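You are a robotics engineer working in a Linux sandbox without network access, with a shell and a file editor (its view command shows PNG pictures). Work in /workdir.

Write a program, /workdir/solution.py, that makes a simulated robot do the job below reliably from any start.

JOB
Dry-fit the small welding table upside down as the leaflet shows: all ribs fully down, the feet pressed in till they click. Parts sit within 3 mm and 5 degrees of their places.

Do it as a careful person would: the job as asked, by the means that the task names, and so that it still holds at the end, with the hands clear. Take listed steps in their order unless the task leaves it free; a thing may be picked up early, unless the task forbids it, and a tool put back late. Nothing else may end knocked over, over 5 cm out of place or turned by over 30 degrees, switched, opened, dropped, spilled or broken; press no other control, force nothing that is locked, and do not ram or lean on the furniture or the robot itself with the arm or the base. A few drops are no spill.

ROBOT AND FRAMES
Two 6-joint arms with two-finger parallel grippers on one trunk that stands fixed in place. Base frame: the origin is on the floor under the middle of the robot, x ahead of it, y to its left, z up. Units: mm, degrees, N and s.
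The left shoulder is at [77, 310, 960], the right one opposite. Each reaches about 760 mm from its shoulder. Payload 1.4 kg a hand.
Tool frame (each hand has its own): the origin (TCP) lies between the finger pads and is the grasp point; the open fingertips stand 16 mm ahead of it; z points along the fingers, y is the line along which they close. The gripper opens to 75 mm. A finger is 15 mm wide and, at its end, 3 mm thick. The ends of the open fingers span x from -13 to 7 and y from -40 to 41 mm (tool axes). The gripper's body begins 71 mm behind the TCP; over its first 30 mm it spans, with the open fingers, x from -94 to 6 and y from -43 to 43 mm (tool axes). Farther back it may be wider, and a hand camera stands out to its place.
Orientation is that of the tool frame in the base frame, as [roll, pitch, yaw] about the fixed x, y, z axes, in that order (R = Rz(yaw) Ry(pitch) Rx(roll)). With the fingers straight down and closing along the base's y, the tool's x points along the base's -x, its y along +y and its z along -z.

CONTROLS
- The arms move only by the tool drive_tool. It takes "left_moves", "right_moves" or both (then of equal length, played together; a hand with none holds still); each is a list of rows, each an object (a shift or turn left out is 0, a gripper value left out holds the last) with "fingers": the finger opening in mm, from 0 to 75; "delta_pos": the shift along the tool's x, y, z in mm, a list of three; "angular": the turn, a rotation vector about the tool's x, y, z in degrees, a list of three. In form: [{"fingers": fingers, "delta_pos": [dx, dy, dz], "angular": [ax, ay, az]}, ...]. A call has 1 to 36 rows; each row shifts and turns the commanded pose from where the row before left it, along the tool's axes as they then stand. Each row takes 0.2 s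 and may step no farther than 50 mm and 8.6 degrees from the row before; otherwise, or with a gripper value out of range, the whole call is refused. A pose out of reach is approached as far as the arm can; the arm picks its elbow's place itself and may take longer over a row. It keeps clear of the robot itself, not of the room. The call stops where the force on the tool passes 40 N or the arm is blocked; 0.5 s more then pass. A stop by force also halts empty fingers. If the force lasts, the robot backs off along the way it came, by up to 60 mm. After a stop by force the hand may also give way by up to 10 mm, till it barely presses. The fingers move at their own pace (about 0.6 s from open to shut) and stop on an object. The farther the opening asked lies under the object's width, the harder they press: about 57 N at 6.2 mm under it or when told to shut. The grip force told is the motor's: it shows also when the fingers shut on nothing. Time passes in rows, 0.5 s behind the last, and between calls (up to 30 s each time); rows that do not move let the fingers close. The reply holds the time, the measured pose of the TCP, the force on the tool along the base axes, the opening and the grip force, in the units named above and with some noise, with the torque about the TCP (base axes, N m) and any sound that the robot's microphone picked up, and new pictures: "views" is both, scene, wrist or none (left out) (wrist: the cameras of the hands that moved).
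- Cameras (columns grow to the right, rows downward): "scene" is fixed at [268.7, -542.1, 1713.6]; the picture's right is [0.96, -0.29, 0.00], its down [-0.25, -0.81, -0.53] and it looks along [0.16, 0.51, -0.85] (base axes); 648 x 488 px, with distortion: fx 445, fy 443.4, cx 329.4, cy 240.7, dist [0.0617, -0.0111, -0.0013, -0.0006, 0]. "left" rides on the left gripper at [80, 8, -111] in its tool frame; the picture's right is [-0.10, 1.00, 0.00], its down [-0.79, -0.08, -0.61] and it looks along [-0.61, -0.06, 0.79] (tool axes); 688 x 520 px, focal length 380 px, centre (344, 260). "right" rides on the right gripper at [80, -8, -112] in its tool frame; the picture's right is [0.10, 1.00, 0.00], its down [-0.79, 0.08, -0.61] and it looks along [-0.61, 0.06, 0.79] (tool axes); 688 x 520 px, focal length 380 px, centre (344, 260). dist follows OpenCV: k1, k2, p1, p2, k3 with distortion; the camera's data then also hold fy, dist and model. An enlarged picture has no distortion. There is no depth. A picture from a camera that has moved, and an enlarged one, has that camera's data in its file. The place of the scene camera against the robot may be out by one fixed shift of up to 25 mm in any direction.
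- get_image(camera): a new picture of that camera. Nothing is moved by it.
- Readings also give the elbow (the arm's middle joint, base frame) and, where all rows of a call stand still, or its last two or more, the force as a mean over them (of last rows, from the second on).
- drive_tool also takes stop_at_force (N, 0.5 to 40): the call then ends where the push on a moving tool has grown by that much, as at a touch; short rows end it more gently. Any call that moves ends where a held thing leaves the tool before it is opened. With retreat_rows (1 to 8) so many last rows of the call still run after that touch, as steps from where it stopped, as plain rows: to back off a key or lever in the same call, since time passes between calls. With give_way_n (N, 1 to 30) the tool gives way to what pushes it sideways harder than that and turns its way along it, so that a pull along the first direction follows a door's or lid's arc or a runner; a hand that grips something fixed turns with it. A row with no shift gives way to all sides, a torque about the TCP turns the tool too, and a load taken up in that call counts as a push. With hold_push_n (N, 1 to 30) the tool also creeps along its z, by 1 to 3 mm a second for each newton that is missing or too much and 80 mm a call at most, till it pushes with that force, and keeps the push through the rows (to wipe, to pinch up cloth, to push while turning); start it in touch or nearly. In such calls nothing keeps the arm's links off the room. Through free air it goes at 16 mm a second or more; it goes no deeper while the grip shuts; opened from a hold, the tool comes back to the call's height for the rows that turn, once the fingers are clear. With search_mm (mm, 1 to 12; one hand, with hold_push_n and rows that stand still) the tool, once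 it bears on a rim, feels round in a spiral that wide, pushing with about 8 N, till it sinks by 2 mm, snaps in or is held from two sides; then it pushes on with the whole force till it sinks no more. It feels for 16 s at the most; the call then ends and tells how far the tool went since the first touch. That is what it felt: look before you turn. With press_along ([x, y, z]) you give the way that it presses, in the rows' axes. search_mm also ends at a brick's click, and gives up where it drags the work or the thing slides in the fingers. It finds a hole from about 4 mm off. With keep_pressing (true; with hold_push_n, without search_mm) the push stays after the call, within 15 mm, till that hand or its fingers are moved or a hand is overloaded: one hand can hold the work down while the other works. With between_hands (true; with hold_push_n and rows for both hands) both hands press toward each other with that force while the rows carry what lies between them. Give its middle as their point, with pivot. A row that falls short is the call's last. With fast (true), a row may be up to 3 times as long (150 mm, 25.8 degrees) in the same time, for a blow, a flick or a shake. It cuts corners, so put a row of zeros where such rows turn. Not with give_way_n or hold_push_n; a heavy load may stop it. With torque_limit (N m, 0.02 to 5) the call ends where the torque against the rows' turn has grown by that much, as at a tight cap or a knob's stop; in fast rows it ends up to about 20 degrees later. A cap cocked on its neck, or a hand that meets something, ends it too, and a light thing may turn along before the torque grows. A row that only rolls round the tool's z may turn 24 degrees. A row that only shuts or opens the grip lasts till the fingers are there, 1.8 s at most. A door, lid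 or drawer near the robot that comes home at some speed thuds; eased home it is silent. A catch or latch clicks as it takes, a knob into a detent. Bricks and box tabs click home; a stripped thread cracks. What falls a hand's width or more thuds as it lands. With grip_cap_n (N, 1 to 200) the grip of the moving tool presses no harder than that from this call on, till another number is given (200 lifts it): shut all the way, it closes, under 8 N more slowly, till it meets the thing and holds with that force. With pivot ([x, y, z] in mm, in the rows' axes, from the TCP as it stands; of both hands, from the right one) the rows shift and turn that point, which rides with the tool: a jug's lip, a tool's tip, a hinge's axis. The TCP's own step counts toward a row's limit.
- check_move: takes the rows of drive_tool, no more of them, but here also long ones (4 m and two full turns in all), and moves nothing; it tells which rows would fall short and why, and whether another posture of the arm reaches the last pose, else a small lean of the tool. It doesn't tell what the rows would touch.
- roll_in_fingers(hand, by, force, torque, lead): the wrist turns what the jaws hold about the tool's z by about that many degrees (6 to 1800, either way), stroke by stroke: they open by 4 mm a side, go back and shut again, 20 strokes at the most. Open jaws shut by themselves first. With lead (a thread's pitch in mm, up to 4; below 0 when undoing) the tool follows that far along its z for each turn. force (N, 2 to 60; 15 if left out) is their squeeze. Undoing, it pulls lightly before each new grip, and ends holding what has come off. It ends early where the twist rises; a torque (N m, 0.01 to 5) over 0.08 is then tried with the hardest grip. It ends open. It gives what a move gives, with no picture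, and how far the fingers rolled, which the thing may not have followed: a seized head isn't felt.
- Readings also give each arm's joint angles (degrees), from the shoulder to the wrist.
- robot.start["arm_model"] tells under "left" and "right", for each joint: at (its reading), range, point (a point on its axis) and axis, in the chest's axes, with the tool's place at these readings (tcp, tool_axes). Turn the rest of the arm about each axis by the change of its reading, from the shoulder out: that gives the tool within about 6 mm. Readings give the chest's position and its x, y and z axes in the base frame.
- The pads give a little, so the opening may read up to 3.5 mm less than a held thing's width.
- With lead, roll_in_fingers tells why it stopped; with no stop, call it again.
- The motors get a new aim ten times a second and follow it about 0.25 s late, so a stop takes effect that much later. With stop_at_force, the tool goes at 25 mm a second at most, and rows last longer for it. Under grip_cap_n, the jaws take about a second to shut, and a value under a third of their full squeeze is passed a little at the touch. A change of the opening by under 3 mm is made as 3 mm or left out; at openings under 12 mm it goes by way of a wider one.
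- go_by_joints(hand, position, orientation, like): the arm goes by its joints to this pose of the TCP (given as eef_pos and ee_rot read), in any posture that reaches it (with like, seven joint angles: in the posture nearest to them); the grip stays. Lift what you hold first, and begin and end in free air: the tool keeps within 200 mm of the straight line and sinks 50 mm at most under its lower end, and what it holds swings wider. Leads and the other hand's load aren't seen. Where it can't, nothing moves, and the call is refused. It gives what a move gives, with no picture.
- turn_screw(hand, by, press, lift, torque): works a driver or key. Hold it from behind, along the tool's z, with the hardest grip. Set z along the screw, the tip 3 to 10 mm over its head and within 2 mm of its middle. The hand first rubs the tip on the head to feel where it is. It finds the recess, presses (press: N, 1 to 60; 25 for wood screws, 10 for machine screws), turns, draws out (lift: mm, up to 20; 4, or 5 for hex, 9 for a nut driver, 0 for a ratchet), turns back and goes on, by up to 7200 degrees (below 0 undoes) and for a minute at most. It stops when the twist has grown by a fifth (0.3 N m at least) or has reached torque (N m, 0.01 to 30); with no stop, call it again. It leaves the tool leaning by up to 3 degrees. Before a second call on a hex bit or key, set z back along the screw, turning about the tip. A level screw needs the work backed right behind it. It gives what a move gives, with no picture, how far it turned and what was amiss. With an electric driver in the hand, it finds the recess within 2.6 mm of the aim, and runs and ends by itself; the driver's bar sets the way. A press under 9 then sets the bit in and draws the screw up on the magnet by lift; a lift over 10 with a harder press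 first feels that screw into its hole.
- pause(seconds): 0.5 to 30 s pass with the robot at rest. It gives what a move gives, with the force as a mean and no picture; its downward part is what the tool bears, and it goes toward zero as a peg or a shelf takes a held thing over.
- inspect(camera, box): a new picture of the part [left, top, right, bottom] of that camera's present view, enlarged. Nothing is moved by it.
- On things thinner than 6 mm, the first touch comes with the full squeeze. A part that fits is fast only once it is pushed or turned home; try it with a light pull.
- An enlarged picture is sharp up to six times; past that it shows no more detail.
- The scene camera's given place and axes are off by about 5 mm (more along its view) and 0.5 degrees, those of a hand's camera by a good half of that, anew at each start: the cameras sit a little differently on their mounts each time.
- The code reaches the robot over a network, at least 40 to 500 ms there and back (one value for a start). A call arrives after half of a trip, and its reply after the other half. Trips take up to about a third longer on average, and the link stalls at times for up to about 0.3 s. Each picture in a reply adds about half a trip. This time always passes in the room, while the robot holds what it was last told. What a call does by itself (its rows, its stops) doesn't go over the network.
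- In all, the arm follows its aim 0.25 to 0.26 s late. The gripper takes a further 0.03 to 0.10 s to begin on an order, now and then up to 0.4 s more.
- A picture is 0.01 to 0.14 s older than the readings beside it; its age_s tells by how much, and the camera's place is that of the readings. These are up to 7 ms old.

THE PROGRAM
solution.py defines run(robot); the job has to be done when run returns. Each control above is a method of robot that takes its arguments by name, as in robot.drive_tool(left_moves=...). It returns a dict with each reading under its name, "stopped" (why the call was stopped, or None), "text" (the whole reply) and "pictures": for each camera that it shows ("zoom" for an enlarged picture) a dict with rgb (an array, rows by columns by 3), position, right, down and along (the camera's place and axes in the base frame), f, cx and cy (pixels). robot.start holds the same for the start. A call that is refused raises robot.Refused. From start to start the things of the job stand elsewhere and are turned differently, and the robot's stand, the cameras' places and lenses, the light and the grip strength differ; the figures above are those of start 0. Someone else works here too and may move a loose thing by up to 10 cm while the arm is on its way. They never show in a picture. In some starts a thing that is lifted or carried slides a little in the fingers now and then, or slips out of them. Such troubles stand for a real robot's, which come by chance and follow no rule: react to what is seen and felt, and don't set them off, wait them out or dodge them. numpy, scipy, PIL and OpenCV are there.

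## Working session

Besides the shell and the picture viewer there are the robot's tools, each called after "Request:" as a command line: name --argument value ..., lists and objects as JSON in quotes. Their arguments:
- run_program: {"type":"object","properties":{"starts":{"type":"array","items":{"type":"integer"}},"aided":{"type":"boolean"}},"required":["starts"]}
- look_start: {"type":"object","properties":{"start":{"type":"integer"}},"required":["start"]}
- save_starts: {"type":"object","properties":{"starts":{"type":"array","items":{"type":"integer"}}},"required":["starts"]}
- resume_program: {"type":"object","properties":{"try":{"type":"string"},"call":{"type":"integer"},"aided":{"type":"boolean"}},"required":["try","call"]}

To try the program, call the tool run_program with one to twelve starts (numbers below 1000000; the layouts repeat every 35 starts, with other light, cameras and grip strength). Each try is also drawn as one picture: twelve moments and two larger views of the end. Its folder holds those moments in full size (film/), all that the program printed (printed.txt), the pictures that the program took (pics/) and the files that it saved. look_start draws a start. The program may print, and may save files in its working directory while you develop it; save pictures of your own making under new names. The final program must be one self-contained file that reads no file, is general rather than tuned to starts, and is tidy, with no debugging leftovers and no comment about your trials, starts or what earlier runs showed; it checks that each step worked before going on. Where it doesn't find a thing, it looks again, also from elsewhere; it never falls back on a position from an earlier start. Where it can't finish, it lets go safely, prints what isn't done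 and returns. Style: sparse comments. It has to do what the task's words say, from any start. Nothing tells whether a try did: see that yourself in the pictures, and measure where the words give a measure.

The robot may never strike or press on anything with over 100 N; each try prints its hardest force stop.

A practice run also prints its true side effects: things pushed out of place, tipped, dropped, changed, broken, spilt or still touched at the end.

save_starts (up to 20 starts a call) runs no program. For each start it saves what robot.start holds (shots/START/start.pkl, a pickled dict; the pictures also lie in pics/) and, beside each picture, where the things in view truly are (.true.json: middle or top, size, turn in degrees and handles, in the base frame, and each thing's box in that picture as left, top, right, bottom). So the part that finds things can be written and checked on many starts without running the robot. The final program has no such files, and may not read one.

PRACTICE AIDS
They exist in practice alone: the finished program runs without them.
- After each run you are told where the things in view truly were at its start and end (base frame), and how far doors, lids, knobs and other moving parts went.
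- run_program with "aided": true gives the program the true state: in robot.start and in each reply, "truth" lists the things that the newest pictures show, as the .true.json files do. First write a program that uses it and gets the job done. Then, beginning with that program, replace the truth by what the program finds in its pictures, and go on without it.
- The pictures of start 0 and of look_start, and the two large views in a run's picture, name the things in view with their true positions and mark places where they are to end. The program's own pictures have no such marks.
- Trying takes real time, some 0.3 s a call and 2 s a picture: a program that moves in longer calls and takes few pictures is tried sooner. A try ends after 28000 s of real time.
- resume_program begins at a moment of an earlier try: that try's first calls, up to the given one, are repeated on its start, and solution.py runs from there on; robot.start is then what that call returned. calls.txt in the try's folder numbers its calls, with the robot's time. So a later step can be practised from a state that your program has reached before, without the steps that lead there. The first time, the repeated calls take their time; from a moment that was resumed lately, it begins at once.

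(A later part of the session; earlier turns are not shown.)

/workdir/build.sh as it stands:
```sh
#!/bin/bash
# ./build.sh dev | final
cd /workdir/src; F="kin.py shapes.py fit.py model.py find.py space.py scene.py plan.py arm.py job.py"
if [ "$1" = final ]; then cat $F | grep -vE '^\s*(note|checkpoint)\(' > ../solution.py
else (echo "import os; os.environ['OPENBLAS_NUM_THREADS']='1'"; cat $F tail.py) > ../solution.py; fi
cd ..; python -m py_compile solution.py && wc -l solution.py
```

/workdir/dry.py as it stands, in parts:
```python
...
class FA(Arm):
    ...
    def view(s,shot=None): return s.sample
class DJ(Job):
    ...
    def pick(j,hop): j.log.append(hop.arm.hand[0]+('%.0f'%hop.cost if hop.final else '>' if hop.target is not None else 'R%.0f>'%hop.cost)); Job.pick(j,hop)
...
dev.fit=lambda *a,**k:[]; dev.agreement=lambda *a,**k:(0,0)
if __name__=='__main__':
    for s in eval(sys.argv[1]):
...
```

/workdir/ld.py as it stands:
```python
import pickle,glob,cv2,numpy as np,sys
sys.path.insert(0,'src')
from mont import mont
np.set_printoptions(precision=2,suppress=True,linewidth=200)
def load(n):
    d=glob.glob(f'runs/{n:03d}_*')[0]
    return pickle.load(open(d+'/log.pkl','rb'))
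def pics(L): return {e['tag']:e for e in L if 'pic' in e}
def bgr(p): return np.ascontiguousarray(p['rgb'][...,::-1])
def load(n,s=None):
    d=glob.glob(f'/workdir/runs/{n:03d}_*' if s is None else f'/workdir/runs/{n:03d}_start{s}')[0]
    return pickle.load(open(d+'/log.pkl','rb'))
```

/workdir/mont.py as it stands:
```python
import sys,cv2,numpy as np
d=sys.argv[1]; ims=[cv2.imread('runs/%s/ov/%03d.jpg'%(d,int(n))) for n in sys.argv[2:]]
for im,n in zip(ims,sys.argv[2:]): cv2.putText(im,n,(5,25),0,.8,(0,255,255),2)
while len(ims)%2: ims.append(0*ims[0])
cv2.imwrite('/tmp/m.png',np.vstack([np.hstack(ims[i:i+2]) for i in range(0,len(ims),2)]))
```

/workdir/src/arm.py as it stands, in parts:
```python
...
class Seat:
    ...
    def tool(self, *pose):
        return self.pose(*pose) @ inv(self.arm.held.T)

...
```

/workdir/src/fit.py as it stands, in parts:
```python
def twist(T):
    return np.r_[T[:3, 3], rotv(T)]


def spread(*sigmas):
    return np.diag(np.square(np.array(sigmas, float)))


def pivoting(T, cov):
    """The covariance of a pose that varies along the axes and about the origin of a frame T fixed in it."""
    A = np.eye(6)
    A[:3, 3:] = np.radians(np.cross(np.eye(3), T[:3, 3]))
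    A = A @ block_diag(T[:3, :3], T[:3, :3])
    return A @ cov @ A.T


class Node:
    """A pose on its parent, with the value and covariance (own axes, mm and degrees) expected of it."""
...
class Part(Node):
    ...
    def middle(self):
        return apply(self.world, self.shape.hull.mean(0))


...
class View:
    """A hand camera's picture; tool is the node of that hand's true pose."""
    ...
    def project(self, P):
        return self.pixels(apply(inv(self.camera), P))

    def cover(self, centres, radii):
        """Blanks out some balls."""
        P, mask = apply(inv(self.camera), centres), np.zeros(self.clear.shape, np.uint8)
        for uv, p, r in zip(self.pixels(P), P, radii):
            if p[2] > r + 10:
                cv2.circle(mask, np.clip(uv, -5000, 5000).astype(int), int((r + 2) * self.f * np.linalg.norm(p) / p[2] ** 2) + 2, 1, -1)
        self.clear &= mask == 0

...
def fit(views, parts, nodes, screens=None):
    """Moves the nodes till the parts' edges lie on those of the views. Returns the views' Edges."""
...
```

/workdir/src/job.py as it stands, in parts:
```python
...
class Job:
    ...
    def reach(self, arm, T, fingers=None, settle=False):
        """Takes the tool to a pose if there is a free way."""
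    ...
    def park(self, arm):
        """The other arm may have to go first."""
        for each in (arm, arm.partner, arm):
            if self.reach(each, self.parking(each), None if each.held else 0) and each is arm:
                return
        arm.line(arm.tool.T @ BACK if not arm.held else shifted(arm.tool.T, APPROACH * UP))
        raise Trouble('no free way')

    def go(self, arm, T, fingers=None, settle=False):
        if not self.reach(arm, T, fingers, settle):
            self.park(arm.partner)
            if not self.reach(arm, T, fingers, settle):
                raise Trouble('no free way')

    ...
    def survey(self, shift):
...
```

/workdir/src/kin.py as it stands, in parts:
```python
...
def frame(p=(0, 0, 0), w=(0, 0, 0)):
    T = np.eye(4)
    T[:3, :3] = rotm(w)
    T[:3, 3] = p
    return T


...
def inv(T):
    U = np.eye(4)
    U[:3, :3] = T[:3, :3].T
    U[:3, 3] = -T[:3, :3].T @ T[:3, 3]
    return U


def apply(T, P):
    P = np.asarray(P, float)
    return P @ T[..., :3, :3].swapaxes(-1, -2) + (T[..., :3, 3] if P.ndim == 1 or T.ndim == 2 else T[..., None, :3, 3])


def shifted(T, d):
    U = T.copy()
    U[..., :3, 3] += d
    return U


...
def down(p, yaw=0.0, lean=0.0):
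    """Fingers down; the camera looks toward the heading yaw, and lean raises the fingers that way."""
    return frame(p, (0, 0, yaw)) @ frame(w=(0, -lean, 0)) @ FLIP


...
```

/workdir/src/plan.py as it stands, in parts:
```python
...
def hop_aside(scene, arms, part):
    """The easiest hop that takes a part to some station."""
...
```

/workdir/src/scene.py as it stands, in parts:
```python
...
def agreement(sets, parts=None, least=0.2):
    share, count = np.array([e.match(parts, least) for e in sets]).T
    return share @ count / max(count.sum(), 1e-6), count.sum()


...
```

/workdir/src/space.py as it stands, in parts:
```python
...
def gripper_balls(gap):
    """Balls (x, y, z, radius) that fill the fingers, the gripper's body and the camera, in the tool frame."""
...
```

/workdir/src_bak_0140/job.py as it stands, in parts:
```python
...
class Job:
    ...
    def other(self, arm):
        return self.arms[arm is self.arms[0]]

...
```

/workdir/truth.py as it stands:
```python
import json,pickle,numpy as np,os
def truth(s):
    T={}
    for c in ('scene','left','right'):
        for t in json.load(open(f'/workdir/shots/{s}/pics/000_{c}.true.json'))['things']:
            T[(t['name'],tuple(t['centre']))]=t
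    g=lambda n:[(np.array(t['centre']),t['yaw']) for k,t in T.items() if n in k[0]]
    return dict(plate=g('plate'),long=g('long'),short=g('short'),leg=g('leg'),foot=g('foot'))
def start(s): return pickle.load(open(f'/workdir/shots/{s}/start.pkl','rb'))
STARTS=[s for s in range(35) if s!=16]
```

```bash
cd /workdir && cat src/plan.py src/scene.py
```

```text
APPROACH = 45.0
BACK = frame((0, 0, -APPROACH))


def tips_down(lean, depth):
    """The tool's pose with the fingers' ends at the origin and their lowest corner that deep."""
    T = down((0, 0, 0), 0, lean)
    return shifted(T, (-apply(T, (1, 0, 12))[0], 0, -depth - apply(T, [(-5, 0, 16), (8, 0, 16)])[:, 2].min()))


def leaning(sigma):
    """The covariance of a rib that may lean about its lower edge."""
    v = sigma * np.array([0, -np.radians(44), 0, 1, 0, 0])
    return np.outer(v, v)


class Kind:
    """How the parts of one kind are found, gripped and placed. A part's origin is in the middle of its top."""

    def __init__(self, name, places, weight, opening, lift, depth, home, short, tilt, least, racked=0):
        self.name, self.places, self.count, self.shape = name, places, len(places), SHAPES[name]
        self.weight, self.opening, self.lift, self.least = weight, opening, lift, least
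        self.depth, self.home, self.hover = depth, home, depth + 9
        self.short, self.tilt = np.r_[short, 0], np.r_[tilt, 0]
        self.shove, self.load, self.beyond = 2.6, 3, 0
        self.rib, self.width, self.height = bool(racked), 2 * self.shape.hull[1, 1], -self.shape.hull[0, 2]
        self.relay = 40 if self.rib else 14
        self.turns = spin(2, np.arange(0, 360, 180 if self.rib else 90))
        self.standing = frame((0, 0, BENCH + self.height))
        self.rests = [(self.standing, np.arange(0, 180, 1.5) if self.rib else range(0, 90, 10))]
        if self.rib:
            self.rests.insert(0, (frame((0, 0, BENCH + racked)), np.arange(-60, 60, 1.5)))
        offsets = {'long': (0, -14, 14, -52, 52), 'cross': (0, -14, 14, -28, 28)}.get(name, (0,))
        leans = {'leg': (-10, 5, 20, 30, 40, 50, 60, 75), 'foot': (-15, 0, 12, 24, 35, 45)}.get(name, (-15, 0, 10, 20, 30, 40))
        self.grasps = np.array([self.grasp(u, lean) for u in offsets for lean in leans])
        self.awkward = np.array([(u / 22) ** 2 + ((lean - 8) / 22) ** 2 for u in offsets for lean in leans])

    def grasp(self, along, lean):
        if self.name == 'foot':
            return tips_down(lean, 8.5)
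        T = down((0, 0, 0), 0, lean)
        return shifted(T, (along, 0, -13 if self.rib else -16) - apply(T, (0, 0, 5)))

    def odd_grasps(self):
        """Grasps from each side, for a part that has fallen over: the width that they span, their poses and their costs."""
        body = np.array([2 * self.shape.hull[1, 0], self.width, 44 if self.rib else self.height])
        for R in Rot.create_group('O').as_matrix():
            length, width, height = (np.abs(R.T) @ body).round(1)
            if max(width, height) < 50:
                face = frame((0, 0, -body[2] / 2), rotv(R)) @ frame((0, 0, height / 2))
                ways = [(u, lean, depth) for u in ((0, -14, 14, -28, 28, -41, 41) if length > 50 else (0,))
                        for lean in (-20, -5, 10, 25, 35, 45, 55) for depth in (4.6, 7, 10, 18, 25)
                        if 6 * (min(height, width) > 5) + 3 < depth < height + 6]
                yield (width, np.array([face @ frame((u, 0, 0)) @ tips_down(lean, depth) for u, lean, depth in ways]),
                       np.array([(u / 16) ** 2 + (lean / 22) ** 2 + 50 / min(depth, 18) for u, lean, depth in ways]))

    def avoid(self, grasp):
        self.awkward += 3 * (np.abs(self.grasps - grasp).max((1, 2)) < 0.01)

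    def doubt(self, T, shift):
        """The covariance, in its own axes, of a part at rest whose place is that unsure."""
        cov = pivoting(frame(self.shape.hull.mean(0), -rotv(T)), spread(shift, shift, 0.8, 0.6, 0.6, shift * (0.5 if self.rib else 2.5)))
        return cov + (spread(4 * shift, 0, 0, 0, 0, 0) + leaning(2.5)) * self.rib


CORNERS = [(a * 117.1, b * 67.1) for a in (-1, 1) for b in (-1, 1)]
KINDS = {k.name: k for k in (
    Kind('long', [frame((0, y, 44)) for y in LONG_Y], 1.65, 22, 36, 5.4, 2.6, (0, 3), (0, 6), 0.35, 57),
    Kind('cross', [frame((x, 0, 44), (0, 0, 90)) for x in CROSS_X], 1.05, 22, 36, 44, 3, (0, 0), (0, 0), 0.45, 52),
    Kind('leg', [frame((*c, 120)) for c in CORNERS], 0.7, 50, 20, 44, 7, (1.5, 1.5), (3, 3), 0.17),
    Kind('foot', [frame((*c, 132)) for c in CORNERS], 0.15, 50, 20, 12, 7, (1.3, 1.3), (3, 3), 0.3))}
STEPS = [('long', (0, 1, 2, 3)), ('cross', (2, 3)), ('cross', (0, 1, 4, 5)), ('leg', (0, 1, 2, 3)), ('foot', (0, 1, 2, 3))]


def stages(T, lift):
    return np.array([T, T @ BACK, shifted(T, (0, 0, lift))])


def reach_cost(arm, S):
    q = arm.aim(S)
    room = arm.room(q).min(0)
    return q, np.where(room > 3, 60 / np.maximum(room, 3) ** 1.3 + 130 / (arm.stretch(q).min(0) + 0.1), np.inf)


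def grasp_cost(arm, S, space, opening, floor=BENCH):
    q, cost = reach_cost(arm, S)
    for i in np.array_split(np.argwhere(np.isfinite(cost)), 1 + cost.size // 1500):
        i = tuple(i.T)
        clear = np.min([space.around(arm, q[k][i], S[k][i], opening, floor=floor) for k in range(len(S))], 0)
        cost[i] += np.where(clear > 2.5, 25 / np.maximum(clear, 2.5) ** 1.5, np.inf)
    return cost


def usable(arms, way, poses, space, lift, grasps=None):
    """The cost of each arm's grasps on a part at each of these poses, and the part's best turn for it."""
    S = stages(poses[:, None, None] @ way.turns[:, None] @ (way.grasps if grasps is None else grasps), lift)
    costs = np.stack([grasp_cost(arm, S, space, way.opening) + (way.awkward if grasps is None else 0) for arm in arms], 1)
    return costs.min(2), costs.argmin(2)


class Hop:
    """One arm takes a part, turned into the pose source, with one grasp to the pose target.

    With a skew the hand stands that far off the grasp, and the closing fingers move the part.
    """

    def __init__(self, cost, arm, part, source, grasp, target=None, final=False, width=None, skew=np.zeros(6)):
        self.cost, self.arm, self.part, self.source, self.grasp, self.target, self.final = cost, arm, part, source, grasp, target, final
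        self.skew, self.width, self.opening = skew, KINDS[part.kind].width, KINDS[part.kind].opening
        if width:
            self.width, self.opening = width, opening_for(width, skew)

    @property
    def tool(self):
        return self.source @ self.grasp @ frame(self.skew[:3], self.skew[3:])


def opening_for(width, skew=np.zeros(6)):
    return min(round(width + 14 + 2 * abs(skew[1]) + np.linalg.norm(skew[3:]) / 2), 75)


def stations(scene, way):
    """Places on the bare bench where a part can stand clear of everything."""
    xy = Grid((210, -420), (640, 460), 40 if way.rib else 32).xy.reshape(-1, 2)
    poses = np.array([frame((*p, 0), (0, 0, yaw)) for p in xy for yaw in range(0, 360 // len(way.turns), 30)]) @ way.standing
    P = apply(poses, hull_balls(way.shape)[::3, :3])
    free = Space(scene.parts() + [STAND]).clearance(P, np.full(P.shape[1], 2.5), 0) > 22
    return poses[free & (scene.inland(P) > 22).all(1) & scene.mosaic.at(scene.bare, P).all(1)]


def next_hop(scene, arms, parts, goal):
    """The first hop of the cheapest way for one of these parts to its goal, if need be over stations on the bench."""
    way = KINDS[parts[0].kind]
    space = Space(scene.parts())
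    ahead, turn = (x[0] for x in usable(arms, way, goal[None], space, way.hover))
    targets, final = goal @ way.turns[turn], np.ones(ahead.shape, bool)
    picks = [usable(arms, way, p.T[None], Space(scene.parts([p])), way.lift) for p in parts]
    begin = np.array([cost[0] for cost, _ in picks])
    if (begin + ahead).min() > begin.min() + ahead.min() + way.relay:
        poses = stations(scene, way)
        there, turn = usable(arms, way, poses, space, way.lift)
        for _ in range(2 if len(poses) else 0):
            through = there + (there + ahead).min((1, 2))[:, None, None] + way.relay
            best = through.argmin(0)
            better = through.min(0) < ahead
            via = poses[best] @ way.turns[np.take_along_axis(turn, best[None], 0)[0]]
            ahead, targets, final = np.minimum(through.min(0), ahead), np.where(better[..., None, None], via, targets), final & ~better
    total = begin + ahead
    p, a, g = np.unravel_index(total.argmin(), total.shape)
    if np.isfinite(total[p, a, g]):
        return Hop(total[p, a, g], arms[a], parts[p], parts[p].T @ way.turns[picks[p][1][0, a, g]], way.grasps[g], targets[a, g], final[a, g])


def hop_aside(scene, arms, part):
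    """The easiest hop that takes a part to some station."""
    way = KINDS[part.kind]
    poses = stations(scene, way)
    begin, first = usable(arms, way, part.T[None], Space(scene.parts([part])), way.lift)
    there, turn = usable(arms, way, poses, Space(scene.parts()), way.lift)
    s, a, g = np.unravel_index((begin + there).argmin(), there.shape)
    if np.isfinite((begin + there).min()):
        return Hop(0, arms[a], part, part.T @ way.turns[first[0, a, g]], way.grasps[g], poses[s] @ way.turns[turn[s, a, g]], False)


def station_for(scene, arm, way, grip):
    """Where an arm can best stand a part that it holds with this grip, or None."""
    poses = stations(scene, way)
    cost, turn = (x.ravel() for x in usable([arm], way, poses, Space(scene.parts()), way.lift, grip[None]))
    if cost.min(initial=np.inf) < 30:
        return poses[cost.argmin()] @ way.turns[turn[cost.argmin()]]


def lay_bys(scene, arm):
    """Tool poses that have the held part just above the bare bench, the best first."""
    way, balls = KINDS[arm.held.kind], gripper_balls(round(arm.gap))
    body = apply(arm.held.T, hull_balls(way.shape)[:, :3])
    xy = Grid((210, -420), (640, 460), 40).xy.reshape(-1, 2)
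    poses = np.array([down((*p, 0), yaw, lean) for p in xy for yaw in range(-90, 91, 45) for lean in (0, 20)])
    lowest = np.minimum(apply(poses, body)[..., 2].min(1) - 2.5, (apply(poses, balls[:, :3])[..., 2] - balls[:, 3]).min(1))
    poses = shifted(poses, np.outer(BENCH + 1 - lowest, UP))
    q, cost = reach_cost(arm, stages(poses, 30))
    clear = Space(scene.parts()).around(arm, q[0], poses, arm.gap + 20, (way.shape, arm.held.T), 0)
    cost += 100 / np.maximum(clear, 1) + 1000 * (scene.inland(apply(poses, body)).min(1) < 50)
    return [poses[i] for i in np.argsort(cost)[:5] if cost[i] < 100]


def second_grasps(way, grip, width):
    """The grasps on a part that keep clear of a hand which holds it already, and their costs."""
    def hand(T, gap):
        balls = gripper_balls(round(gap))
        return apply(T, balls[:, :3]), balls[:, 3]

    grasps, awkward = (way.turns[:, None] @ way.grasps).reshape(-1, 4, 4), np.tile(way.awkward, len(way.turns))
    apart = np.inf
    for back in (frame((0, 0, -APPROACH * k)) for k in (0, 0.5, 1)):
        apart = np.minimum(apart, Space([], hand(grip, width)).clearance(*hand(grasps @ back, way.opening), -1000))
        apart = np.minimum(apart, Space([], hand(grip @ back, opening_for(width))).clearance(*hand(grasps, way.width), -1000))
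    return grasps[apart > -0.5], (awkward + 40 / np.maximum(apart + 2, 1))[apart > -0.5]


def meeting(scene, giver, way, grip, width):
    """Where a part that one arm holds can best be taken by the other: its pose and the new grasp, or None."""
    taker, backs = giver.partner, (np.eye(4), BACK)
    grasps, awkward = second_grasps(way, grip, width)
    rng = np.random.default_rng(0)
    poses = np.tile(np.eye(4), (12000, 1, 1))
    poses[:, :3, :3] = Rot.from_quat(rng.normal(size=(len(poses), 4))).as_matrix()
    poses[:, :3, 3] = rng.uniform((300, -130, 920), (450, 130, 1060), (len(poses), 3))
    given = reach_cost(giver, np.array([poses @ grip @ back for back in backs]))[1]
    poses, given = poses[given < 6], given[given < 6]
    cost = reach_cost(taker, np.array([poses[:, None] @ grasps @ back for back in backs]))[1] + given[:, None] + awkward
    space = Space(scene.parts())
    for i, g in zip(*np.unravel_index(np.argsort(cost, None)[:300], cost.shape)):
        A, B = (np.array([poses[i] @ G @ back for back in backs]) for G in (grip, grasps[g]))
        qa, qb = giver.aim(A), taker.aim(B)
        held = (way.shape, inv(grip))
        (Pa, ra), (Pb, rb) = arm_balls(giver, qa[0], A[0], width, held), arm_balls(taker, qb, B, way.opening)
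        clear = min(space.around(giver, qa, A, width, held).min(), space.around(taker, qb, B, way.opening).min(),
                    Space([], (Pa[-10:], ra[-10:])).clearance(Pb, rb).min(), Space([], (Pa, ra)).clearance(Pb[:, -10:], rb[-10:]).min())
        if np.isfinite(cost[i, g]) and clear > 25 and Space([], (Pa, ra)).clearance(Pb[1:], rb)[0] > 2:
            note('meeting', cost[i, g], poses[i, :3, 3], (poses[i] @ grip)[:3, 2] * 10, (poses[i] @ grasps[g])[:3, 2] * 10)
            return poses[i], grasps[g]


def rescue_hop(scene, arms, part, rng):
    """A hop that takes up a part any way it can be had, so long as it can be stood up afterwards."""
    way, options = KINDS[part.kind], []
    space = Space(scene.parts([part, scene.plate]) + [Part('plate', shifted(scene.plate.T, -3 * UP))], exact=True)
    for width, grasps, awkward in way.odd_grasps():
        uphill = (part.T @ grasps[0])[2, 1]
        skews = [(np.zeros(6), 0)]
        if not way.rib:
            skews += [(angle * np.eye(6)[axis], angle ** 2 / 20) for axis in (3, 5) for angle in (-28, -16, 16, 28)]
        elif width > 40 and abs(uphill) > 0.25:
            skews += [(np.eye(6)[1] * np.sign(uphill) * shift, shift) for shift in (8, 12)]
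        for skew, extra in skews:
            S = stages(part.T @ grasps @ frame(skew[:3], skew[3:]), way.lift)
            for arm in arms:
                cost = grasp_cost(arm, S, space, opening_for(width, skew), BENCH - 3) + awkward + extra
                cost += grasp_cost(arm, S[:1], space, width + 2, BENCH - 3) / 10 + rng.uniform(0, 2, len(cost))
                options += [Hop(c, arm, part, part.T, g, width=width, skew=skew) for c, g in zip(cost, grasps) if np.isfinite(c)]
    options = sorted(options, key=lambda h: h.cost)[:100]
    for hop in options:
        hop.cost += 0 if hop.grasp[2, 2] < -0.85 else second_grasps(way, hop.grasp, hop.width + 1)[1].min(initial=40)
    for hop in sorted(options, key=lambda h: h.cost)[:12]:
        if meeting(scene, hop.arm, way, hop.grasp, hop.width) or station_for(scene, hop.arm, way, hop.grasp) is not None:
            return hop


def work_cost(scene, arms, poses):
    """How hard the whole job is to reach with the plate at each of these poses."""
    total, built = 0, [Part('plate', np.eye(4))]
    for name, slots in STEPS:
        way = KINDS[name]
        picks = [usable(arms, way, p.T[None], Space([]), way.lift)[0][0] for p in scene.loose if p.kind == name]
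        if not picks:
            continue
        begin = np.median([np.minimum(c, 500) - min(c.min(), 500) for c in picks], 0)
        begin = np.minimum(begin, way.relay) + way.awkward
        for i in slots:
            S = stages(way.places[i] @ way.turns[:, None] @ way.grasps, way.hover)
            balls = gripper_balls(way.opening)
            clear = Space(built).clearance(apply(S.reshape(-1, 4, 4), balls[:, :3]), balls[:, 3], -6).reshape(S.shape[:3]).min(0)
            turn, grasp = np.nonzero(clear > 3)
            T = poses[:, None] @ S[:, None, turn, grasp]
            body = apply(T[0].reshape(-1, 4, 4), balls[-16:, :3])
            cramped = 300 * (Space([STAND]).clearance(body, balls[-16:, 3], 0) < 12).reshape(T.shape[1:3])
            costs = [reach_cost(arm, T)[1] + b[grasp] + cramped for arm, b in zip(arms, begin)]
            total = total + np.minimum(np.min(costs, (0, 2)), 300)
        built += [Part(name, way.places[i]) for i in slots]
    return total


def between(A, B, shares):
    w = rotv(inv(A) @ B)
    return np.array([shifted(A @ frame(w=w * k), (B[:3, 3] - A[:3, 3]) * k) for k in shares])


def web_grasps():
    """Grips on the plate with a fingertip in each of two holes, and the opening at which the tips enter."""
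    webs = [((x, 0), yaw, 47) for x in (-66, 0, 66) for yaw in (0, 180)]
    webs += [((x, y), yaw, 63) for x in (-33, 33) for y in (-25, 25) for yaw in (90, 270)]
    return [(frame((*xy, 0), (0, 0, yaw)) @ tips_down(lean, 5), gap) for xy, yaw, gap in webs for lean in (5, 15, 25, 33)]


def in_the_way(scene, target):
    """The things that the plate would come near on its way to a pose."""
    balls = hull_balls(SHAPES['plate'])
    P = apply(between(scene.plate.T, target, np.linspace(0, 1, 7)), balls[:, :3])
    near = [Space([p]).clearance(P, balls[:, 3], 0) for p in scene.loose + scene.fixed]
    return [p for p, c in zip(scene.loose + scene.fixed, near) if c.min() < min(c[0] - 1, 12)]


def plan_slide(scene, arms):
    """Where to slide the plate so that all its places are in reach: (arm, grasp, opening, target), or None."""
    here = scene.plate.T
    moves = np.array([(x, y, a) for x in range(40, -201, -20) for y in range(-90, 91, 30) for a in range(-45, 46, 15)])
    poses = np.array([shifted(here @ frame(w=(0, 0, a)), (x, y, 0)) for x, y, a in moves])
    corners = apply(poses, [(*p, 0) for p in rect(300, 200)])
    keep = (scene.inland(corners).min(1) > -25) & (corners[..., 0].min(1) > STAND.shape.hull[1, 0] + 10) | ~moves.any(1)
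    moves, poses = moves[keep], poses[keep]
    cost = work_cost(scene, arms, poses) + moves.any(1) * 25 + np.hypot(*moves.T[:2]) / 5 + np.abs(moves[:, 2]) / 2
    best, plan = cost[~moves.any(1)][0], None
    grasps, gaps = zip(*web_grasps())
    for i in np.argsort(cost):
        if cost[i] >= best:
            break
        blocking = in_the_way(scene, poses[i])
        if any(p.kind not in ('leg', 'foot') for p in blocking):
            continue
        S = stages(between(here, poses[i], np.linspace(0, 1, 4))[:, None] @ np.array(grasps), 20).reshape(12, -1, 4, 4)
        space = Space(scene.parts(blocking + [scene.plate]))
        for arm in arms:
            q, effort = reach_cost(arm, S)
            for g in np.argsort(effort)[:4]:
                total = cost[i] + 20 * len(blocking) + 3 * effort[g]
                if total < best and space.around(arm, q[:, g], S[:, g], gaps[g], floor=0).min() > 8:
                    best, plan = total, (arm, grasps[g], gaps[g], poses[i])
    note('slide', cost[~moves.any(1)][0], cost.min(), best)
    return plan


def yaw_of(T):
    return np.degrees(np.arctan2(T[1, 0], T[0, 0]))


def agreement(sets, parts=None, least=0.2):
    share, count = np.array([e.match(parts, least) for e in sets]).T
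    return share @ count / max(count.sum(), 1e-6), count.sum()


def showing(views, parts, screens, most):
    """The views that show most of these parts."""
    seen = [Edges(v, parts, screens).weight.sum() for v in views]
    return [views[i] for i in np.argsort(seen)[::-1][:most] if seen[i] > 3]


def surprise(node):
    d = twist(inv(node.T0) @ node.T)
    return d @ np.linalg.solve(node.cov, d)


def overlap(a, b):
    """How deep two parts' bounding boxes lie in each other."""
    def depth(p, q):
        P = apply(inv(q.world) @ p.world, np.vstack([hull_balls(p.shape)[:, :3], p.shape.hull.mean(0)]))
        return np.minimum(P - q.shape.hull[0], q.shape.hull[1] - P).min(1).max() + 2.5
    return max(depth(a, b), depth(b, a))


class Scene:
    def __init__(self):
        self.plate = None
        self.fitted, self.loose, self.lost, self.fixed = [], [], [], []

    def parts(self, without=()):
        return [p for p in [self.plate] + self.fitted + self.loose + self.fixed if p not in without]

    def inland(self, P):
        """How far inside the bench's outline these points lie."""
        return self.mosaic.at(self.inside, P)

    def on_plate(self, part):
        return (np.abs(apply(inv(self.plate.T), part.middle)[:2]) < (150, 100)).all()

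    def calibrate(self, views):
        """Finds the plate, and from its pictures each arm's errors."""
        arms = list(dict.fromkeys(v.arm for v in views))
        for T in Mosaic(views).plates():
            plate, before = Part('plate', T), [(a.theta, a.P, a.learnt_at) for a in arms]
            if all(self.learn_from([v for v in views if v.arm is arm], plate) >= 2 for arm in arms):
                left, right = (arm.base + arm.theta[6:9] for arm in arms)
                drift = frame(w=(0, 0, np.degrees(np.arctan2(right[0] - left[0], left[1] - right[1]))))
                drift[:2, 3] = (left + right - apply(drift, arms[0].base + arms[1].base))[:2] / 2
                for arm in arms:
                    arm.rebase(inv(drift))
                self.plate = Part('plate', inv(drift) @ T)
                for view in views:
                    view.arm.expect(view.tool, *view.tool.reading)
                return True
            for arm, state in zip(arms, before):
                arm.theta, arm.P, arm.learnt_at = state
        return False

    def learn_from(self, views, plate):
        parts = [plate] + self.fitted

        def shown(view):
            view.arm.expect(view.tool, *view.tool.reading)
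            return Edges(view, [plate], parts).weight.sum()

        used = []
        for view in 2 * sorted(views, key=shown, reverse=True):
            if view not in used and shown(view) >= 25:
                share, count = agreement(fit([view], parts, [view.tool]))
                if (share > 0.7 and count > 25 if used else share > 0.8 and count > 80) and surprise(view.tool) < 30:
                    view.arm.learn(view.tool)
                    used.append(view)
        for view in views:
            shown(view)
        return len(used)

    def find_plate(self, views):
        """Finds the plate anew, with what is on it; it may have been moved."""
        plate, before = self.plate, self.plate.T
        yaws = yaw_of(before) + np.arange(-45, 46, 1.5)
        found = guesses(Grid(before[:2, 3] - 320, before[:2, 3] + 320, 2.0), views, 'plate', frame((0, 0, before[2, 3])), yaws, 4)
        rated = []
        for T in [before] + [T for _, T in found]:
            plate.expect(T, spread(3, 3, 0.01, 0.002, 0.002, 1.5))
            rated.append((self.confirm(plate, views, self.fitted), plate.T))
        plate.T = max(rated, key=lambda r: r[0])[1]
        used = [self.learn_from([v for v in views if v.arm is arm], plate) for arm in dict.fromkeys(v.arm for v in views)]
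        note('find plate', np.array([r[0] for r in rated]) * 10, twist(inv(before) @ plate.T), used)
        if max(used) < 2:
            plate.T = before
        return max(used) >= 2

    def confirm(self, part, views, others, most=4):
        """Fits a part to the views that show it best; gives the share of its edges that they bear out."""
        parts = [part] + [p for p in others if p.parent is part]
        views = showing(views, parts, others + [part], most)
        return agreement(fit(views, parts, [part], others + [part]))[0] if views else 0.0

    def furnish(self, views):
        mosaic = Mosaic(views)
        self.mosaic, (self.inside, self.bare) = mosaic, mosaic.bench()
        leaflet = Part('leaflet', mosaic.leaflet(), spread(12, 25, 12, 1.5, 2, 2))
        self.confirm(leaflet, views, [])
        self.fixed = [leaflet]

    def gather(self, views, kind):
        """Looks for those parts of a kind that have not been seen yet."""
        way, solid = KINDS[kind], [p for p in self.parts() if 'rack' not in p.kind]
        missing = way.count - sum(p.kind == kind for p in solid + self.lost)
        found, rated = [], []
        for score, T in guesses(BENCH_GRID, views, kind, *way.rests[0], 2 * missing + 6) if missing else ():
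            part = Part(kind, T, way.doubt(T, 2))
            if score > way.least and all(overlap(part, p) < 3 for p in solid + [p for _, p in found]):
                found.append((score, part))
        for score, part in found:
            share = self.confirm(part, views, solid + [p for _, p in found[:missing] if p is not part])
            if share > 0.55:
                rated.append((score * min(share, 0.72) ** 2, part))
        for _, part in sorted(rated, key=lambda r: -r[0]):
            if missing and all(overlap(part, p) < 3 for p in self.loose):
                self.loose.append(part)
                missing -= 1
        note('gather', kind, missing, np.array(sorted((r[0] * 100 for r in rated), reverse=True)))

    def lose(self, part):
        self.loose = [p for p in self.loose if p is not part]
        part.T, part.parent, part.searches = part.world, None, 0
        self.lost.append(part)

    def review(self, views):
        """Fits the loose parts to these views; one that they should show but do not counts as lost."""
        for part in list(self.loose):
            T, others = part.T, self.parts([part])
            if sum(Edges(v, [part], others + [part]).weight.sum() for v in views) > 100:
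                part.expect(T, KINDS[part.kind].doubt(T, 1.5))
                share = self.confirm(part, views, others, 6)
                note('review', part.kind, share, twist(inv(T) @ part.T))
                if share < 0.68:
                    part.T = T
                if share < 0.45:
                    self.lose(part)

    def empty(self, place):
        return not any(np.allclose(p.T[:3, 3], place[:3, 3], atol=3) for p in self.fitted)

    def seek(self, views, lost, near):
        """Looks for a lost part: upright anywhere in view, in one of its places, or any way up close to the pose near."""
        known, shape, way, rng = self.parts(), lost.shape, KINDS[lost.kind], np.random.default_rng(0)
        fresh = {view: unexplained(view, known) for view in views}
        middle, size = frame(shape.hull.mean(0)), np.ptp(shape.hull, axis=0)
        swing = np.array([np.degrees(5 / np.delete(size, i).max()) for i in range(3)])
        solid = [p for p in known if p.kind not in ('leaflet', 'long', 'cross') or p.parent]
        places = [self.plate.T @ place for place in way.places if self.empty(place)]

        def sunk(T):
            """How many of the part's points lie within other things; racks and the plate have slots for an upright rib."""
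            if any(np.linalg.norm((T - place)[:2, 3]) < 3 and abs(T[2, 2]) > 0.99 for place in places):
                return 0
            space = Space([p for p in solid if p.kind in KINDS or not way.rib or T[2, 2] < 0.97], exact=True)
            return (space.clearance(apply(T, shape.pieces[:, :3])[:, None], np.zeros(1), BENCH - 2) < -1).sum()

        def rated(T):
            """How much more of the pictures a pose explains, and the share of its edges that they bear out."""
            part = Part(lost.kind, T, pivoting(middle, spread(2.5, 2.5, 2.5, *swing)))
            best = showing(views, [part], known + [part], 6) if len(views) > 6 else views
            sets, gain = fit(best or views[:1], [part], [part], known + [part]), 0
            for edges in sets:
                new = fresh[edges.view][tuple(edges.uv[:, ::-1].astype(int).T)]
                gain += edges.weight @ np.minimum(2.2 * edges.support() - 1.1, new)
            return gain - 10 * sunk(part.T), agreement(sets)[0], part.T

        starts = tumbled(showing(views, [Part('plate', near)], [], 6) or views, known, lost.kind, near, 40)
        starts += [T for rest in way.rests for _, T in guesses(BENCH_GRID, views, lost.kind, *rest, 10)]
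        starts += [shifted(T, z * UP) for T in places for z in np.arange(0, way.depth + 3, 6)]
        found = [rated(T) for T in starts]
        flips = [frame(w=90 * n * axis) for axis in np.eye(3) for n in ((1, 2, 3) if lost.kind == 'foot' else (2,))]
        for _ in range(3):
            for *_, T in sorted(found, key=lambda f: -f[0])[:3]:
                moves = flips + [frame(rng.normal(size=3) * 4, rng.normal(size=3) * swing * 2) for _ in range(6)]
                found += [rated(T @ middle @ move @ inv(middle)) for move in moves]
        gain, share, T = max(found, key=lambda f: f[0])
        note('SEEK', lost.kind, gain, share, sunk(T), apply(T, middle[:3, 3]), np.degrees(np.arccos(T[2, 2])))
        if share > 0.64 and gain > 30:
            lost.T = T @ middle @ FLIP @ inv(middle) if lost.kind == 'leg' and T[2, 2] < 0 else T
            self.lost.remove(lost)
            self.loose.append(lost)
        return lost in self.loose

    def add_racks(self):
        for kind in ('long', 'cross'):
            ribs = np.array([p.T for p in self.loose if p.kind == kind])
            if not len(ribs) or any(p.kind == kind + ' rack' for p in self.fixed):
                continue
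            yaw = np.median([yaw_of(T) for T in ribs])
            self.fixed.append(Part(kind + ' rack', frame((*ribs[:, :2, 3].mean(0), BENCH), (0, 0, yaw))))
```

```bash
cd /workdir && sed -i '/from mont import mont/d' ld.py && echo '{"most":12}' > conf.json && (nohup python t61.py 38 "[46,64,65,67,68,69]" feetA.pkl > /tmp/a.txt 2>&1 &) ; cd /workdir; (nohup python t61.py 38 "[70,71,73,74,75]" feetB.pkl > /tmp/b.txt 2>&1 &) ; sleep 45; cat /tmp/a.txt /tmp/b.txt
```

```text
46 42
64 78
65 114
67 150
68 196
70 36
71 72
73 108
74 144
75 174
```

```bash
cd /workdir && cat > t62.py <<'EOF'
from dev import *
import sys
D=pickle.load(open('feetA.pkl','rb'))+pickle.load(open('feetB.pkl','rb'))
def mk(r):
    vs=[]
    for v in r['views']:
        vs.append(View(dict(rgb=v['rgb'],f=v['f'],cx=v['cx'],cy=v['cy']),Node(v['tool']),v['mount'],v['gap']))
    return vs
if __name__=='__main__':
    rng=np.random.default_rng(int(sys.argv[1])); ims=[]
    for i in rng.choice(len(D),8,replace=False):
        r=D[i]; vs=mk(r); part=Part('foot',r['T'],None,vs[0].tool)
        row=[]
        for v,h in zip(vs,(75,40)):
            c=v.project(part.middle[None])[0].astype(int); c=np.clip(c,h,v.size-h)
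            im=v.rgb[c[1]-h:c[1]+h,c[0]-h:c[0]+h,::-1]
            im=(255*(im/255.)**.55).astype(np.uint8)
            row.append(cv2.resize(im,(380,380),interpolation=cv2.INTER_CUBIC))
        im=np.hstack(row); cv2.putText(im,'%d s%d c%d'%(i,r['s'],r['call']),(5,20),0,.6,(0,255,255),1); ims.append(im)
    cv2.imwrite('/tmp/m.png',np.vstack([np.hstack(ims[i:i+2]) for i in range(0,8,2)]))
EOF
python t62.py 0
```

```text
(no output)
```

View /tmp/m.png

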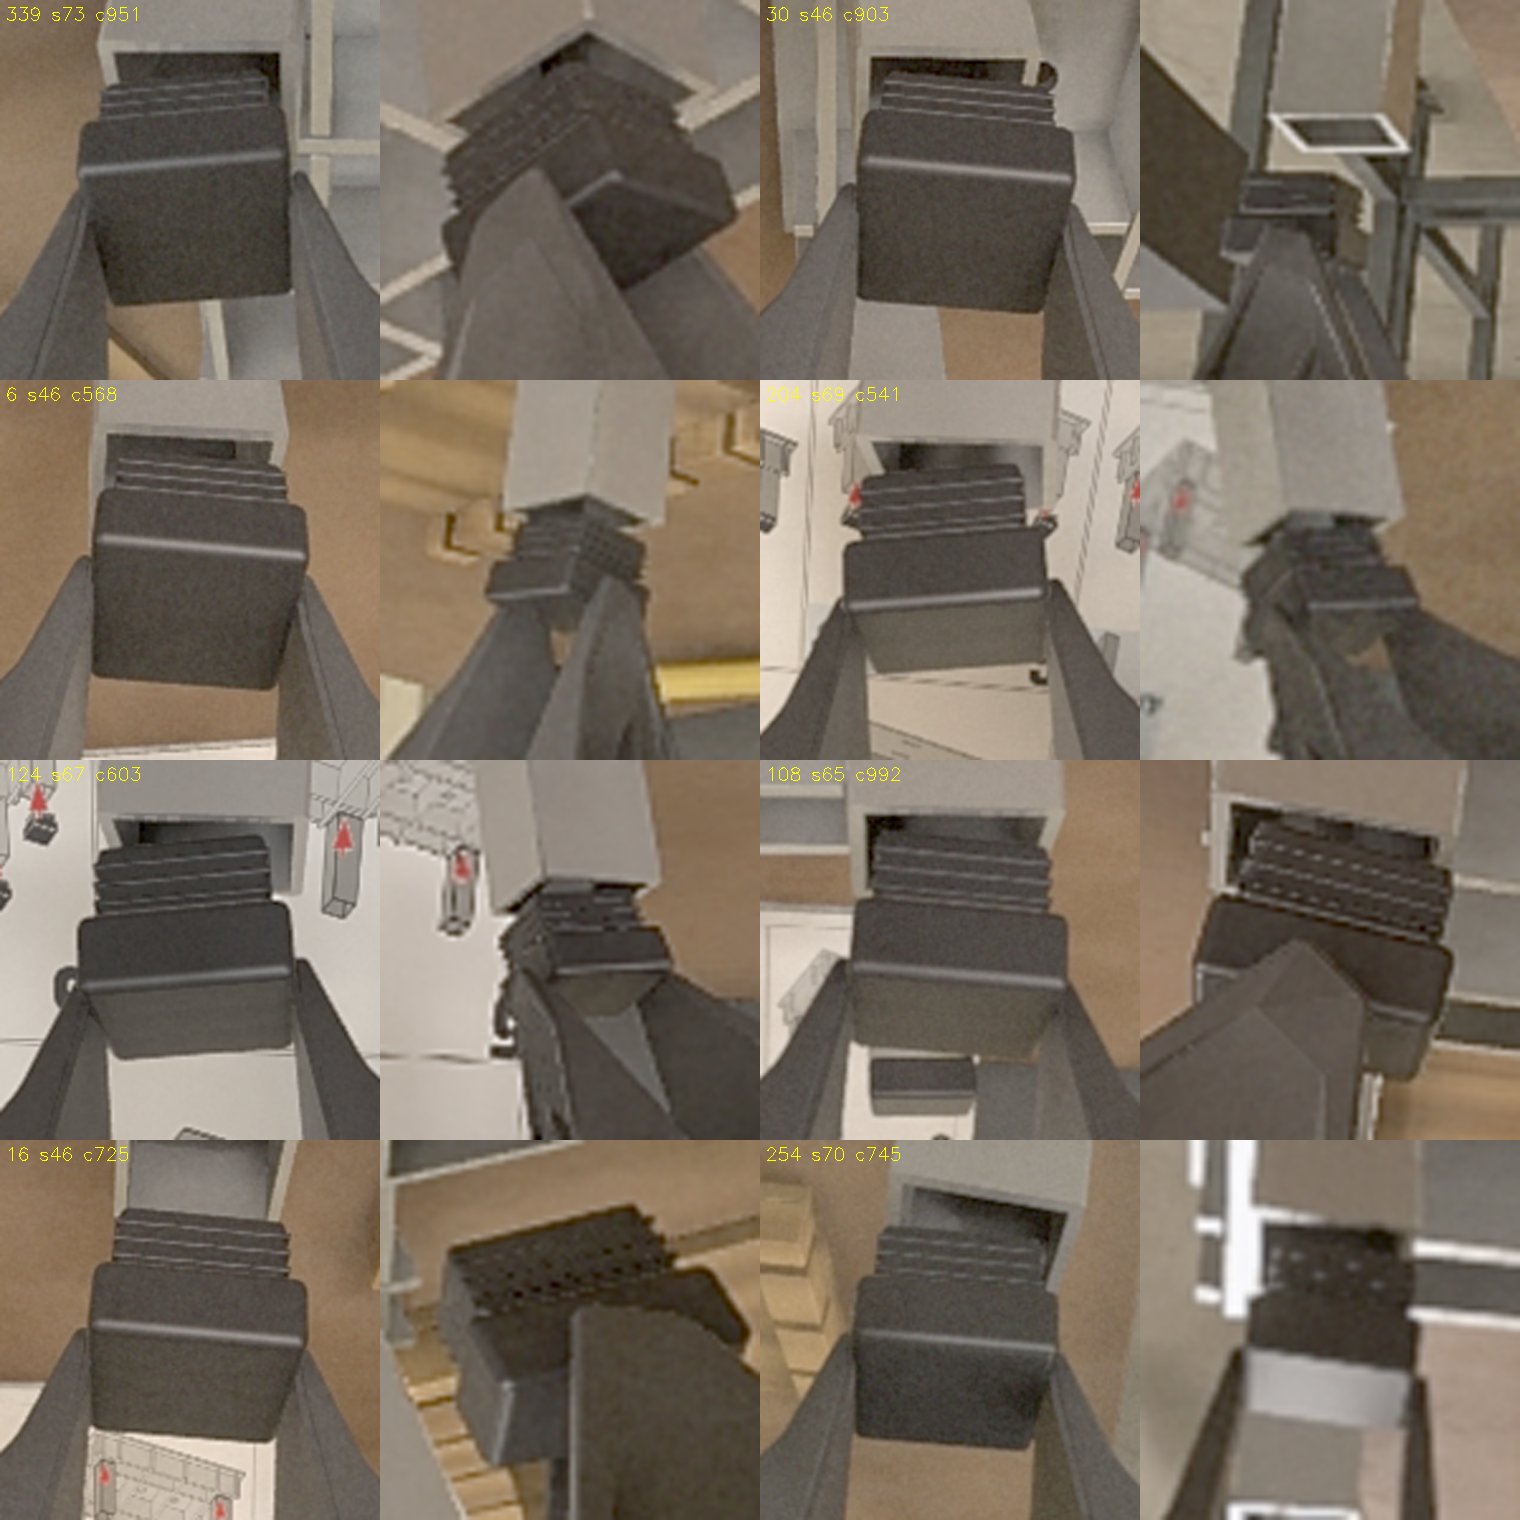

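```bash
cd /workdir && cat > t63.py <<'EOF'
from t62 import *
import collections
TIP=frame((0,0,-24))
def setup(r):
    vs=mk(r); 
    legs=[Part('leg',T) for T in r['legs']]
    # cover of holder in watcher's view (gripper balls only)
    b=gripper_balls(round(r['gap'])); vs[1].cover(apply(vs[0].tool.T,b[:,:3]),b[:,3])
    return vs,legs
def wide(r,T,shape=None,use=(0,1),sig=(6,0.3,6,0.5,7,0.5),base=(1.2,.6,1.1,.7,1.2,2)):
    vs,legs=setup(r)
    part=Part('foot',T,pivoting(inv(T),spread(*sig)+spread(*base)),vs[0].tool,shape)
    sets=fit([vs[i] for i in use],[part],[part],legs+[part])
    return part,sets
G=collections.defaultdict(list)
for i,r in enumerate(D): G[r['s'],r['hop']].append(i)
def tip(T): return (T@TIP)[:3,3]
def evaluate(fn,name,verbose=False):
    dev=[]; sh=[]; res={}
    for key,idx in G.items():
        T0=D[idx[0]]['T']; Ts=[]
        for i in idx:
            p,sets=fn(D[i],T0); Ts.append(twist(inv(T0@TIP)@p.T@TIP)); sh.append(agreement(sets)); res[i]=p.T
        Ts=np.array(Ts); m=np.median(Ts,0); dev+=list(Ts-m)
        if verbose: print(key,len(idx),m,np.abs(Ts-m).max(0))
    dev=np.array(dev); e=np.hypot(dev[:,0],dev[:,1]); sh=np.array(sh)
    print(name,'lat med %.2f p90 %.2f p97 %.2f >2mm %.3f'%(np.median(e),*np.percentile(e,[90,97]),(e>2).mean()),'z p90 %.2f'%np.percentile(abs(dev[:,2]),90),'share %.2f p10 %.2f count %.0f'%(sh[:,0].mean(),np.percentile(sh[:,0],10),sh[:,1].mean()),flush=True)
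    return res,dev
if __name__=='__main__':
    t=time.time(); print(len(D),len(G))
    evaluate(wide,'wide',True); print(time.time()-t)
    evaluate(lambda r,T: wide(r,T,use=(0,)),'wide holder only')
    evaluate(lambda r,T: wide(r,T,sig=(0,)*6),'narrow')
EOF
python t63.py
```

```text
406 47
(46, 479) 9 [ 1.87  0.29 -1.33  0.08  0.31 -0.08] [1.85 1.32 4.22 0.35 6.09 0.49]
(46, 626) 9 [-2.3   0.25  3.02  0.25  0.21  0.25] [1.28 0.78 1.7  0.83 1.3  3.58]
(46, 753) 13 [-0.27  0.29  2.05  0.11  0.41 -0.13] [2.73 0.86 5.04 0.68 6.78 0.71]
(46, 942) 9 [ 1.94  0.16  1.85  0.17 -2.16 -0.26] [2.3  0.5  3.32 0.51 4.48 1.01]
(46, 1141) 2 [ 3.88  0.11  0.13  0.15 -1.64 -0.47] [3.22 0.26 2.83 0.16 0.28 0.06]
(64, 504) 9 [ 2.92  0.16  0.1   0.26 -0.18 -0.29] [3.3  0.32 2.49 0.26 1.73 0.34]
(64, 626) 9 [ 2.05 -0.48 -0.49 -0.59 -1.    0.45] [3.22 0.44 0.75 0.1  2.27 0.81]
(64, 755) 9 [0.01 0.13 0.18 0.06 0.17 0.37] [1.78 0.39 2.61 0.55 6.02 0.67]
(64, 876) 9 [ 0.4   0.16  1.55 -0.17  1.04  0.54] [1.7  0.17 1.28 0.65 5.15 1.87]
(65, 585) 9 [ 2.57  0.1   0.26  0.22  1.05 -0.37] [4.84 0.66 2.49 0.95 4.43 1.75]
(65, 705) 9 [ 2.75 -0.21 -0.6   0.01 -0.79 -0.21] [5.31 0.59 3.38 0.63 4.39 1.82]
(65, 828) 9 [ 0.39  0.13  1.94  0.16  0.   -0.38] [1.64 0.32 4.2  0.59 5.88 0.79]
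(65, 949) 9 [-0.43 -0.17  1.86 -0.02 -0.23 -0.02] [1.29 0.55 0.94 1.37 2.02 1.49]
(67, 469) 9 [ 4.98  0.55 -2.48  0.46 -2.44 -0.36] [ 8.37  0.37  4.43  0.25 17.33  0.89]
(67, 588) 9 [ 1.99 -0.26  0.56  0.11  1.78 -0.19] [3.66 0.3  1.68 0.48 1.55 0.94]
(67, 714) 9 [-0.37  0.06  1.77 -0.05  0.05  0.28] [2.86 0.48 5.26 0.54 7.46 1.94]
(67, 828) 9 [ 2.37  0.19  1.53 -0.04 -4.87  0.49] [2.1  0.42 0.66 0.46 6.26 1.93]
(68, 623) 9 [-2.    0.08  1.72  0.02 -0.07 -0.94] [0.57 0.4  0.49 0.58 4.31 1.39]
(68, 742) 11 [ 0.47  0.22  2.62  0.04 -0.86  0.03] [10.34  1.55 10.45  0.78  4.67  0.9 ]
(68, 1000) 13 [ 1.9   0.69 -4.52 -0.01  0.4  -0.04] [7.   1.23 7.03 0.53 6.33 1.01]
(68, 1168) 2 [ 3.05  0.28  0.57  0.16 -6.52 -0.49] [0.51 0.11 1.76 0.08 1.03 0.14]
(68, 1207) 2 [ 2.65 -0.19 -0.23 -0.29 -0.43  0.8 ] [0.87 0.21 0.59 0.08 2.36 0.31]
(68, 1241) 9 [-5.19  0.29  2.4   0.33 -0.57 -0.97] [6.52 0.36 2.13 2.15 4.6  2.19]
(69, 441) 9 [ 6.23 -0.18 -1.03  0.3   0.48 -0.11] [2.95 0.29 1.32 0.41 1.76 0.65]
(69, 558) 9 [ 1.63  0.11 -0.63  0.26 -1.97 -0.39] [0.58 0.32 2.49 0.91 5.08 0.55]
(69, 683) 9 [ 0.82  0.22  1.88  0.01 -1.57  0.27] [0.93 0.22 4.9  0.42 5.9  0.62]
(69, 814) 9 [ 9.17 -0.03  1.07  0.18 -2.27 -0.08] [9.03 1.32 5.33 0.71 5.77 0.84]
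(70, 456) 9 [-1.24 -0.02  1.22  0.25  0.17 -0.1 ] [0.55 0.09 0.15 0.26 0.15 0.52]
(70, 574) 9 [ 5.51  0.32 -0.83  0.23  0.77 -0.25] [4.93 0.65 3.89 0.4  4.44 0.27]
(70, 691) 9 [ 0.1   0.6   1.1   0.42 -0.21  0.15] [0.83 0.57 0.71 0.38 2.32 0.98]
(70, 811) 9 [ 2.98  0.08  0.66 -0.16 -0.83  0.16] [6.61 0.53 6.45 0.44 4.04 1.4 ]
(71, 507) 9 [-2.46 -0.12  2.67 -0.16 -1.09  0.18] [6.2  0.91 4.64 0.92 4.42 1.44]
(71, 630) 9 [ 1.74  0.25  0.35  0.38  1.91 -0.59] [ 4.91  0.52 10.6   0.33  4.61  1.13]
(71, 761) 9 [-0.05  0.2   0.64  0.11  0.76 -0.24] [2.39 0.53 4.15 0.28 2.36 0.84]
(71, 878) 9 [-1.55  0.1   2.25  0.27  2.26  1.26] [5.65 1.19 2.63 1.11 4.   2.73]
(73, 474) 9 [-0.34  0.19  1.38  0.11  1.41 -0.26] [1.31 0.44 0.85 0.81 1.91 1.27]
(73, 592) 9 [-0.47 -0.49  1.1  -0.19 -0.62 -0.2 ] [5.15 0.82 1.69 0.44 3.45 0.97]
(73, 712) 9 [-2.44  0.34  0.11  0.18 -0.98 -0.19] [0.81 0.42 0.5  0.28 1.98 0.82]
(73, 849) 9 [-0.34 -0.25  0.58 -0.02 -0.35 -0.53] [2.08 0.61 3.31 0.75 7.18 2.59]
(74, 489) 9 [ 0.44  0.13  2.18 -0.01  0.11  0.06] [1.07 0.42 0.7  0.33 3.44 0.67]
(74, 610) 9 [ 1.62  0.29 -0.2   0.37 -1.41 -0.27] [2.45 0.67 1.86 0.62 3.58 0.7 ]
(74, 734) 9 [ 1.42  0.38  0.16  0.13  2.08 -0.02] [5.27 0.43 2.47 0.96 2.75 1.83]
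(74, 850) 9 [ 0.83  0.22  2.08  0.2  -2.43 -0.12] [0.49 0.24 0.8  0.25 2.29 0.64]
(75, 484) 10 [-2.38 -0.21  1.84 -0.24  0.18 -0.  ] [5.43 0.42 3.04 0.2  4.05 0.91]
(75, 625) 9 [ 2.38  0.18  0.99  0.12  2.62 -0.18] [6.85 0.31 3.2  0.57 4.38 0.85]
(75, 809) 2 [ 0.49 -0.22  2.84 -0.14 -1.42 -0.39] [0.03 0.08 0.38 0.08 0.47 0.85]
(75, 844) 9 [ 0.26  0.29 -0.15  0.28  3.37 -0.59] [3.42 0.25 2.22 0.39 2.84 1.19]
wide lat med 0.57 p90 3.48 p97 5.43 >2mm 0.195 z p90 2.99 share 0.81 p10 0.74 count 40
15.86742353439331
wide holder only lat med 0.61 p90 5.25 p97 7.10 >2mm 0.251 z p90 3.01 share 0.93 p10 0.84 count 23
narrow lat med 0.34 p90 1.22 p97 2.05 >2mm 0.037 z p90 1.51 share 0.79 p10 0.70 count 40
```

```bash
cd /workdir && cat > src/exp_zoom.py <<'EOF'
def experiment(robot):
    job = Job(robot); job.survey(0); sc = job.scene; out = []
    feet = sorted((p for p in sc.loose if p.kind == 'foot'), key=lambda p: p.T[0, 3])
    hop = hop_aside(sc, job.arms, feet[0])
    job.pick(hop); arm = hop.arm; other = arm.partner
    job.park(other)
    for yaw, lean in ((0, 0), (30, 0)):
        pose = frame((400, 0, 960), (0, 0, 0))
        T = down((400, arm.side * 20, 960), -arm.side * yaw, 10); job.go(arm, T, settle=True)
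        for oy, ol in ((90, 60), (60, 45), (75, 75)):
            W = down((0, 0, 0), arm.side * oy, ol)
            C = W @ other.mount
            W = shifted(W, arm.held.middle - 215 * (C[:3, :3] @ np.array([0, -0.2, 0.98])) - C[:3, 3])
            if not job.reach(other, W, 0, settle=True): continue
            for a in (arm, other):
                v = a.view(); c = v.project(arm.held.middle[None])[0]; h = 60
                box = [int(c[0] - h * 1.32), int(c[1] - h), int(c[0] + h * 1.32), int(c[1] + h)]
                p = robot.inspect(camera=a.hand, box=box)['pictures']['zoom']
                out.append(dict(pic=p, tool=a.tool.T, mount=a.mount, gap=a.gap, holder=a is arm, foot=arm.held.world, box=box))
    pickle.dump(out, open('zoom.pkl', 'wb'))
EOF
echo '{"most":5,"exp":"/workdir/src/exp_zoom.py"}' > conf.json; ./build.sh dev; grep -n "def down" -A8 src/kin.py
```

```text
2422 solution.py
61:def down(p, yaw=0.0, lean=0.0):
62-    """Fingers down; the camera looks toward the heading yaw, and lean raises the fingers that way."""
63-    return frame(p, (0, 0, yaw)) @ frame(w=(0, -lean, 0)) @ FLIP
64-
65-
66-class Chain:
67-    """Joints: azimuth, shoulder, elbow, wrist pitch, wrist side tilt, roll."""
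68-    UPPER, FORE, BEND, WRIST = 264.0, 252.24, 13.76, 74.0
69-    TOOL = np.array([44.0, 0.0, 166.5])
```

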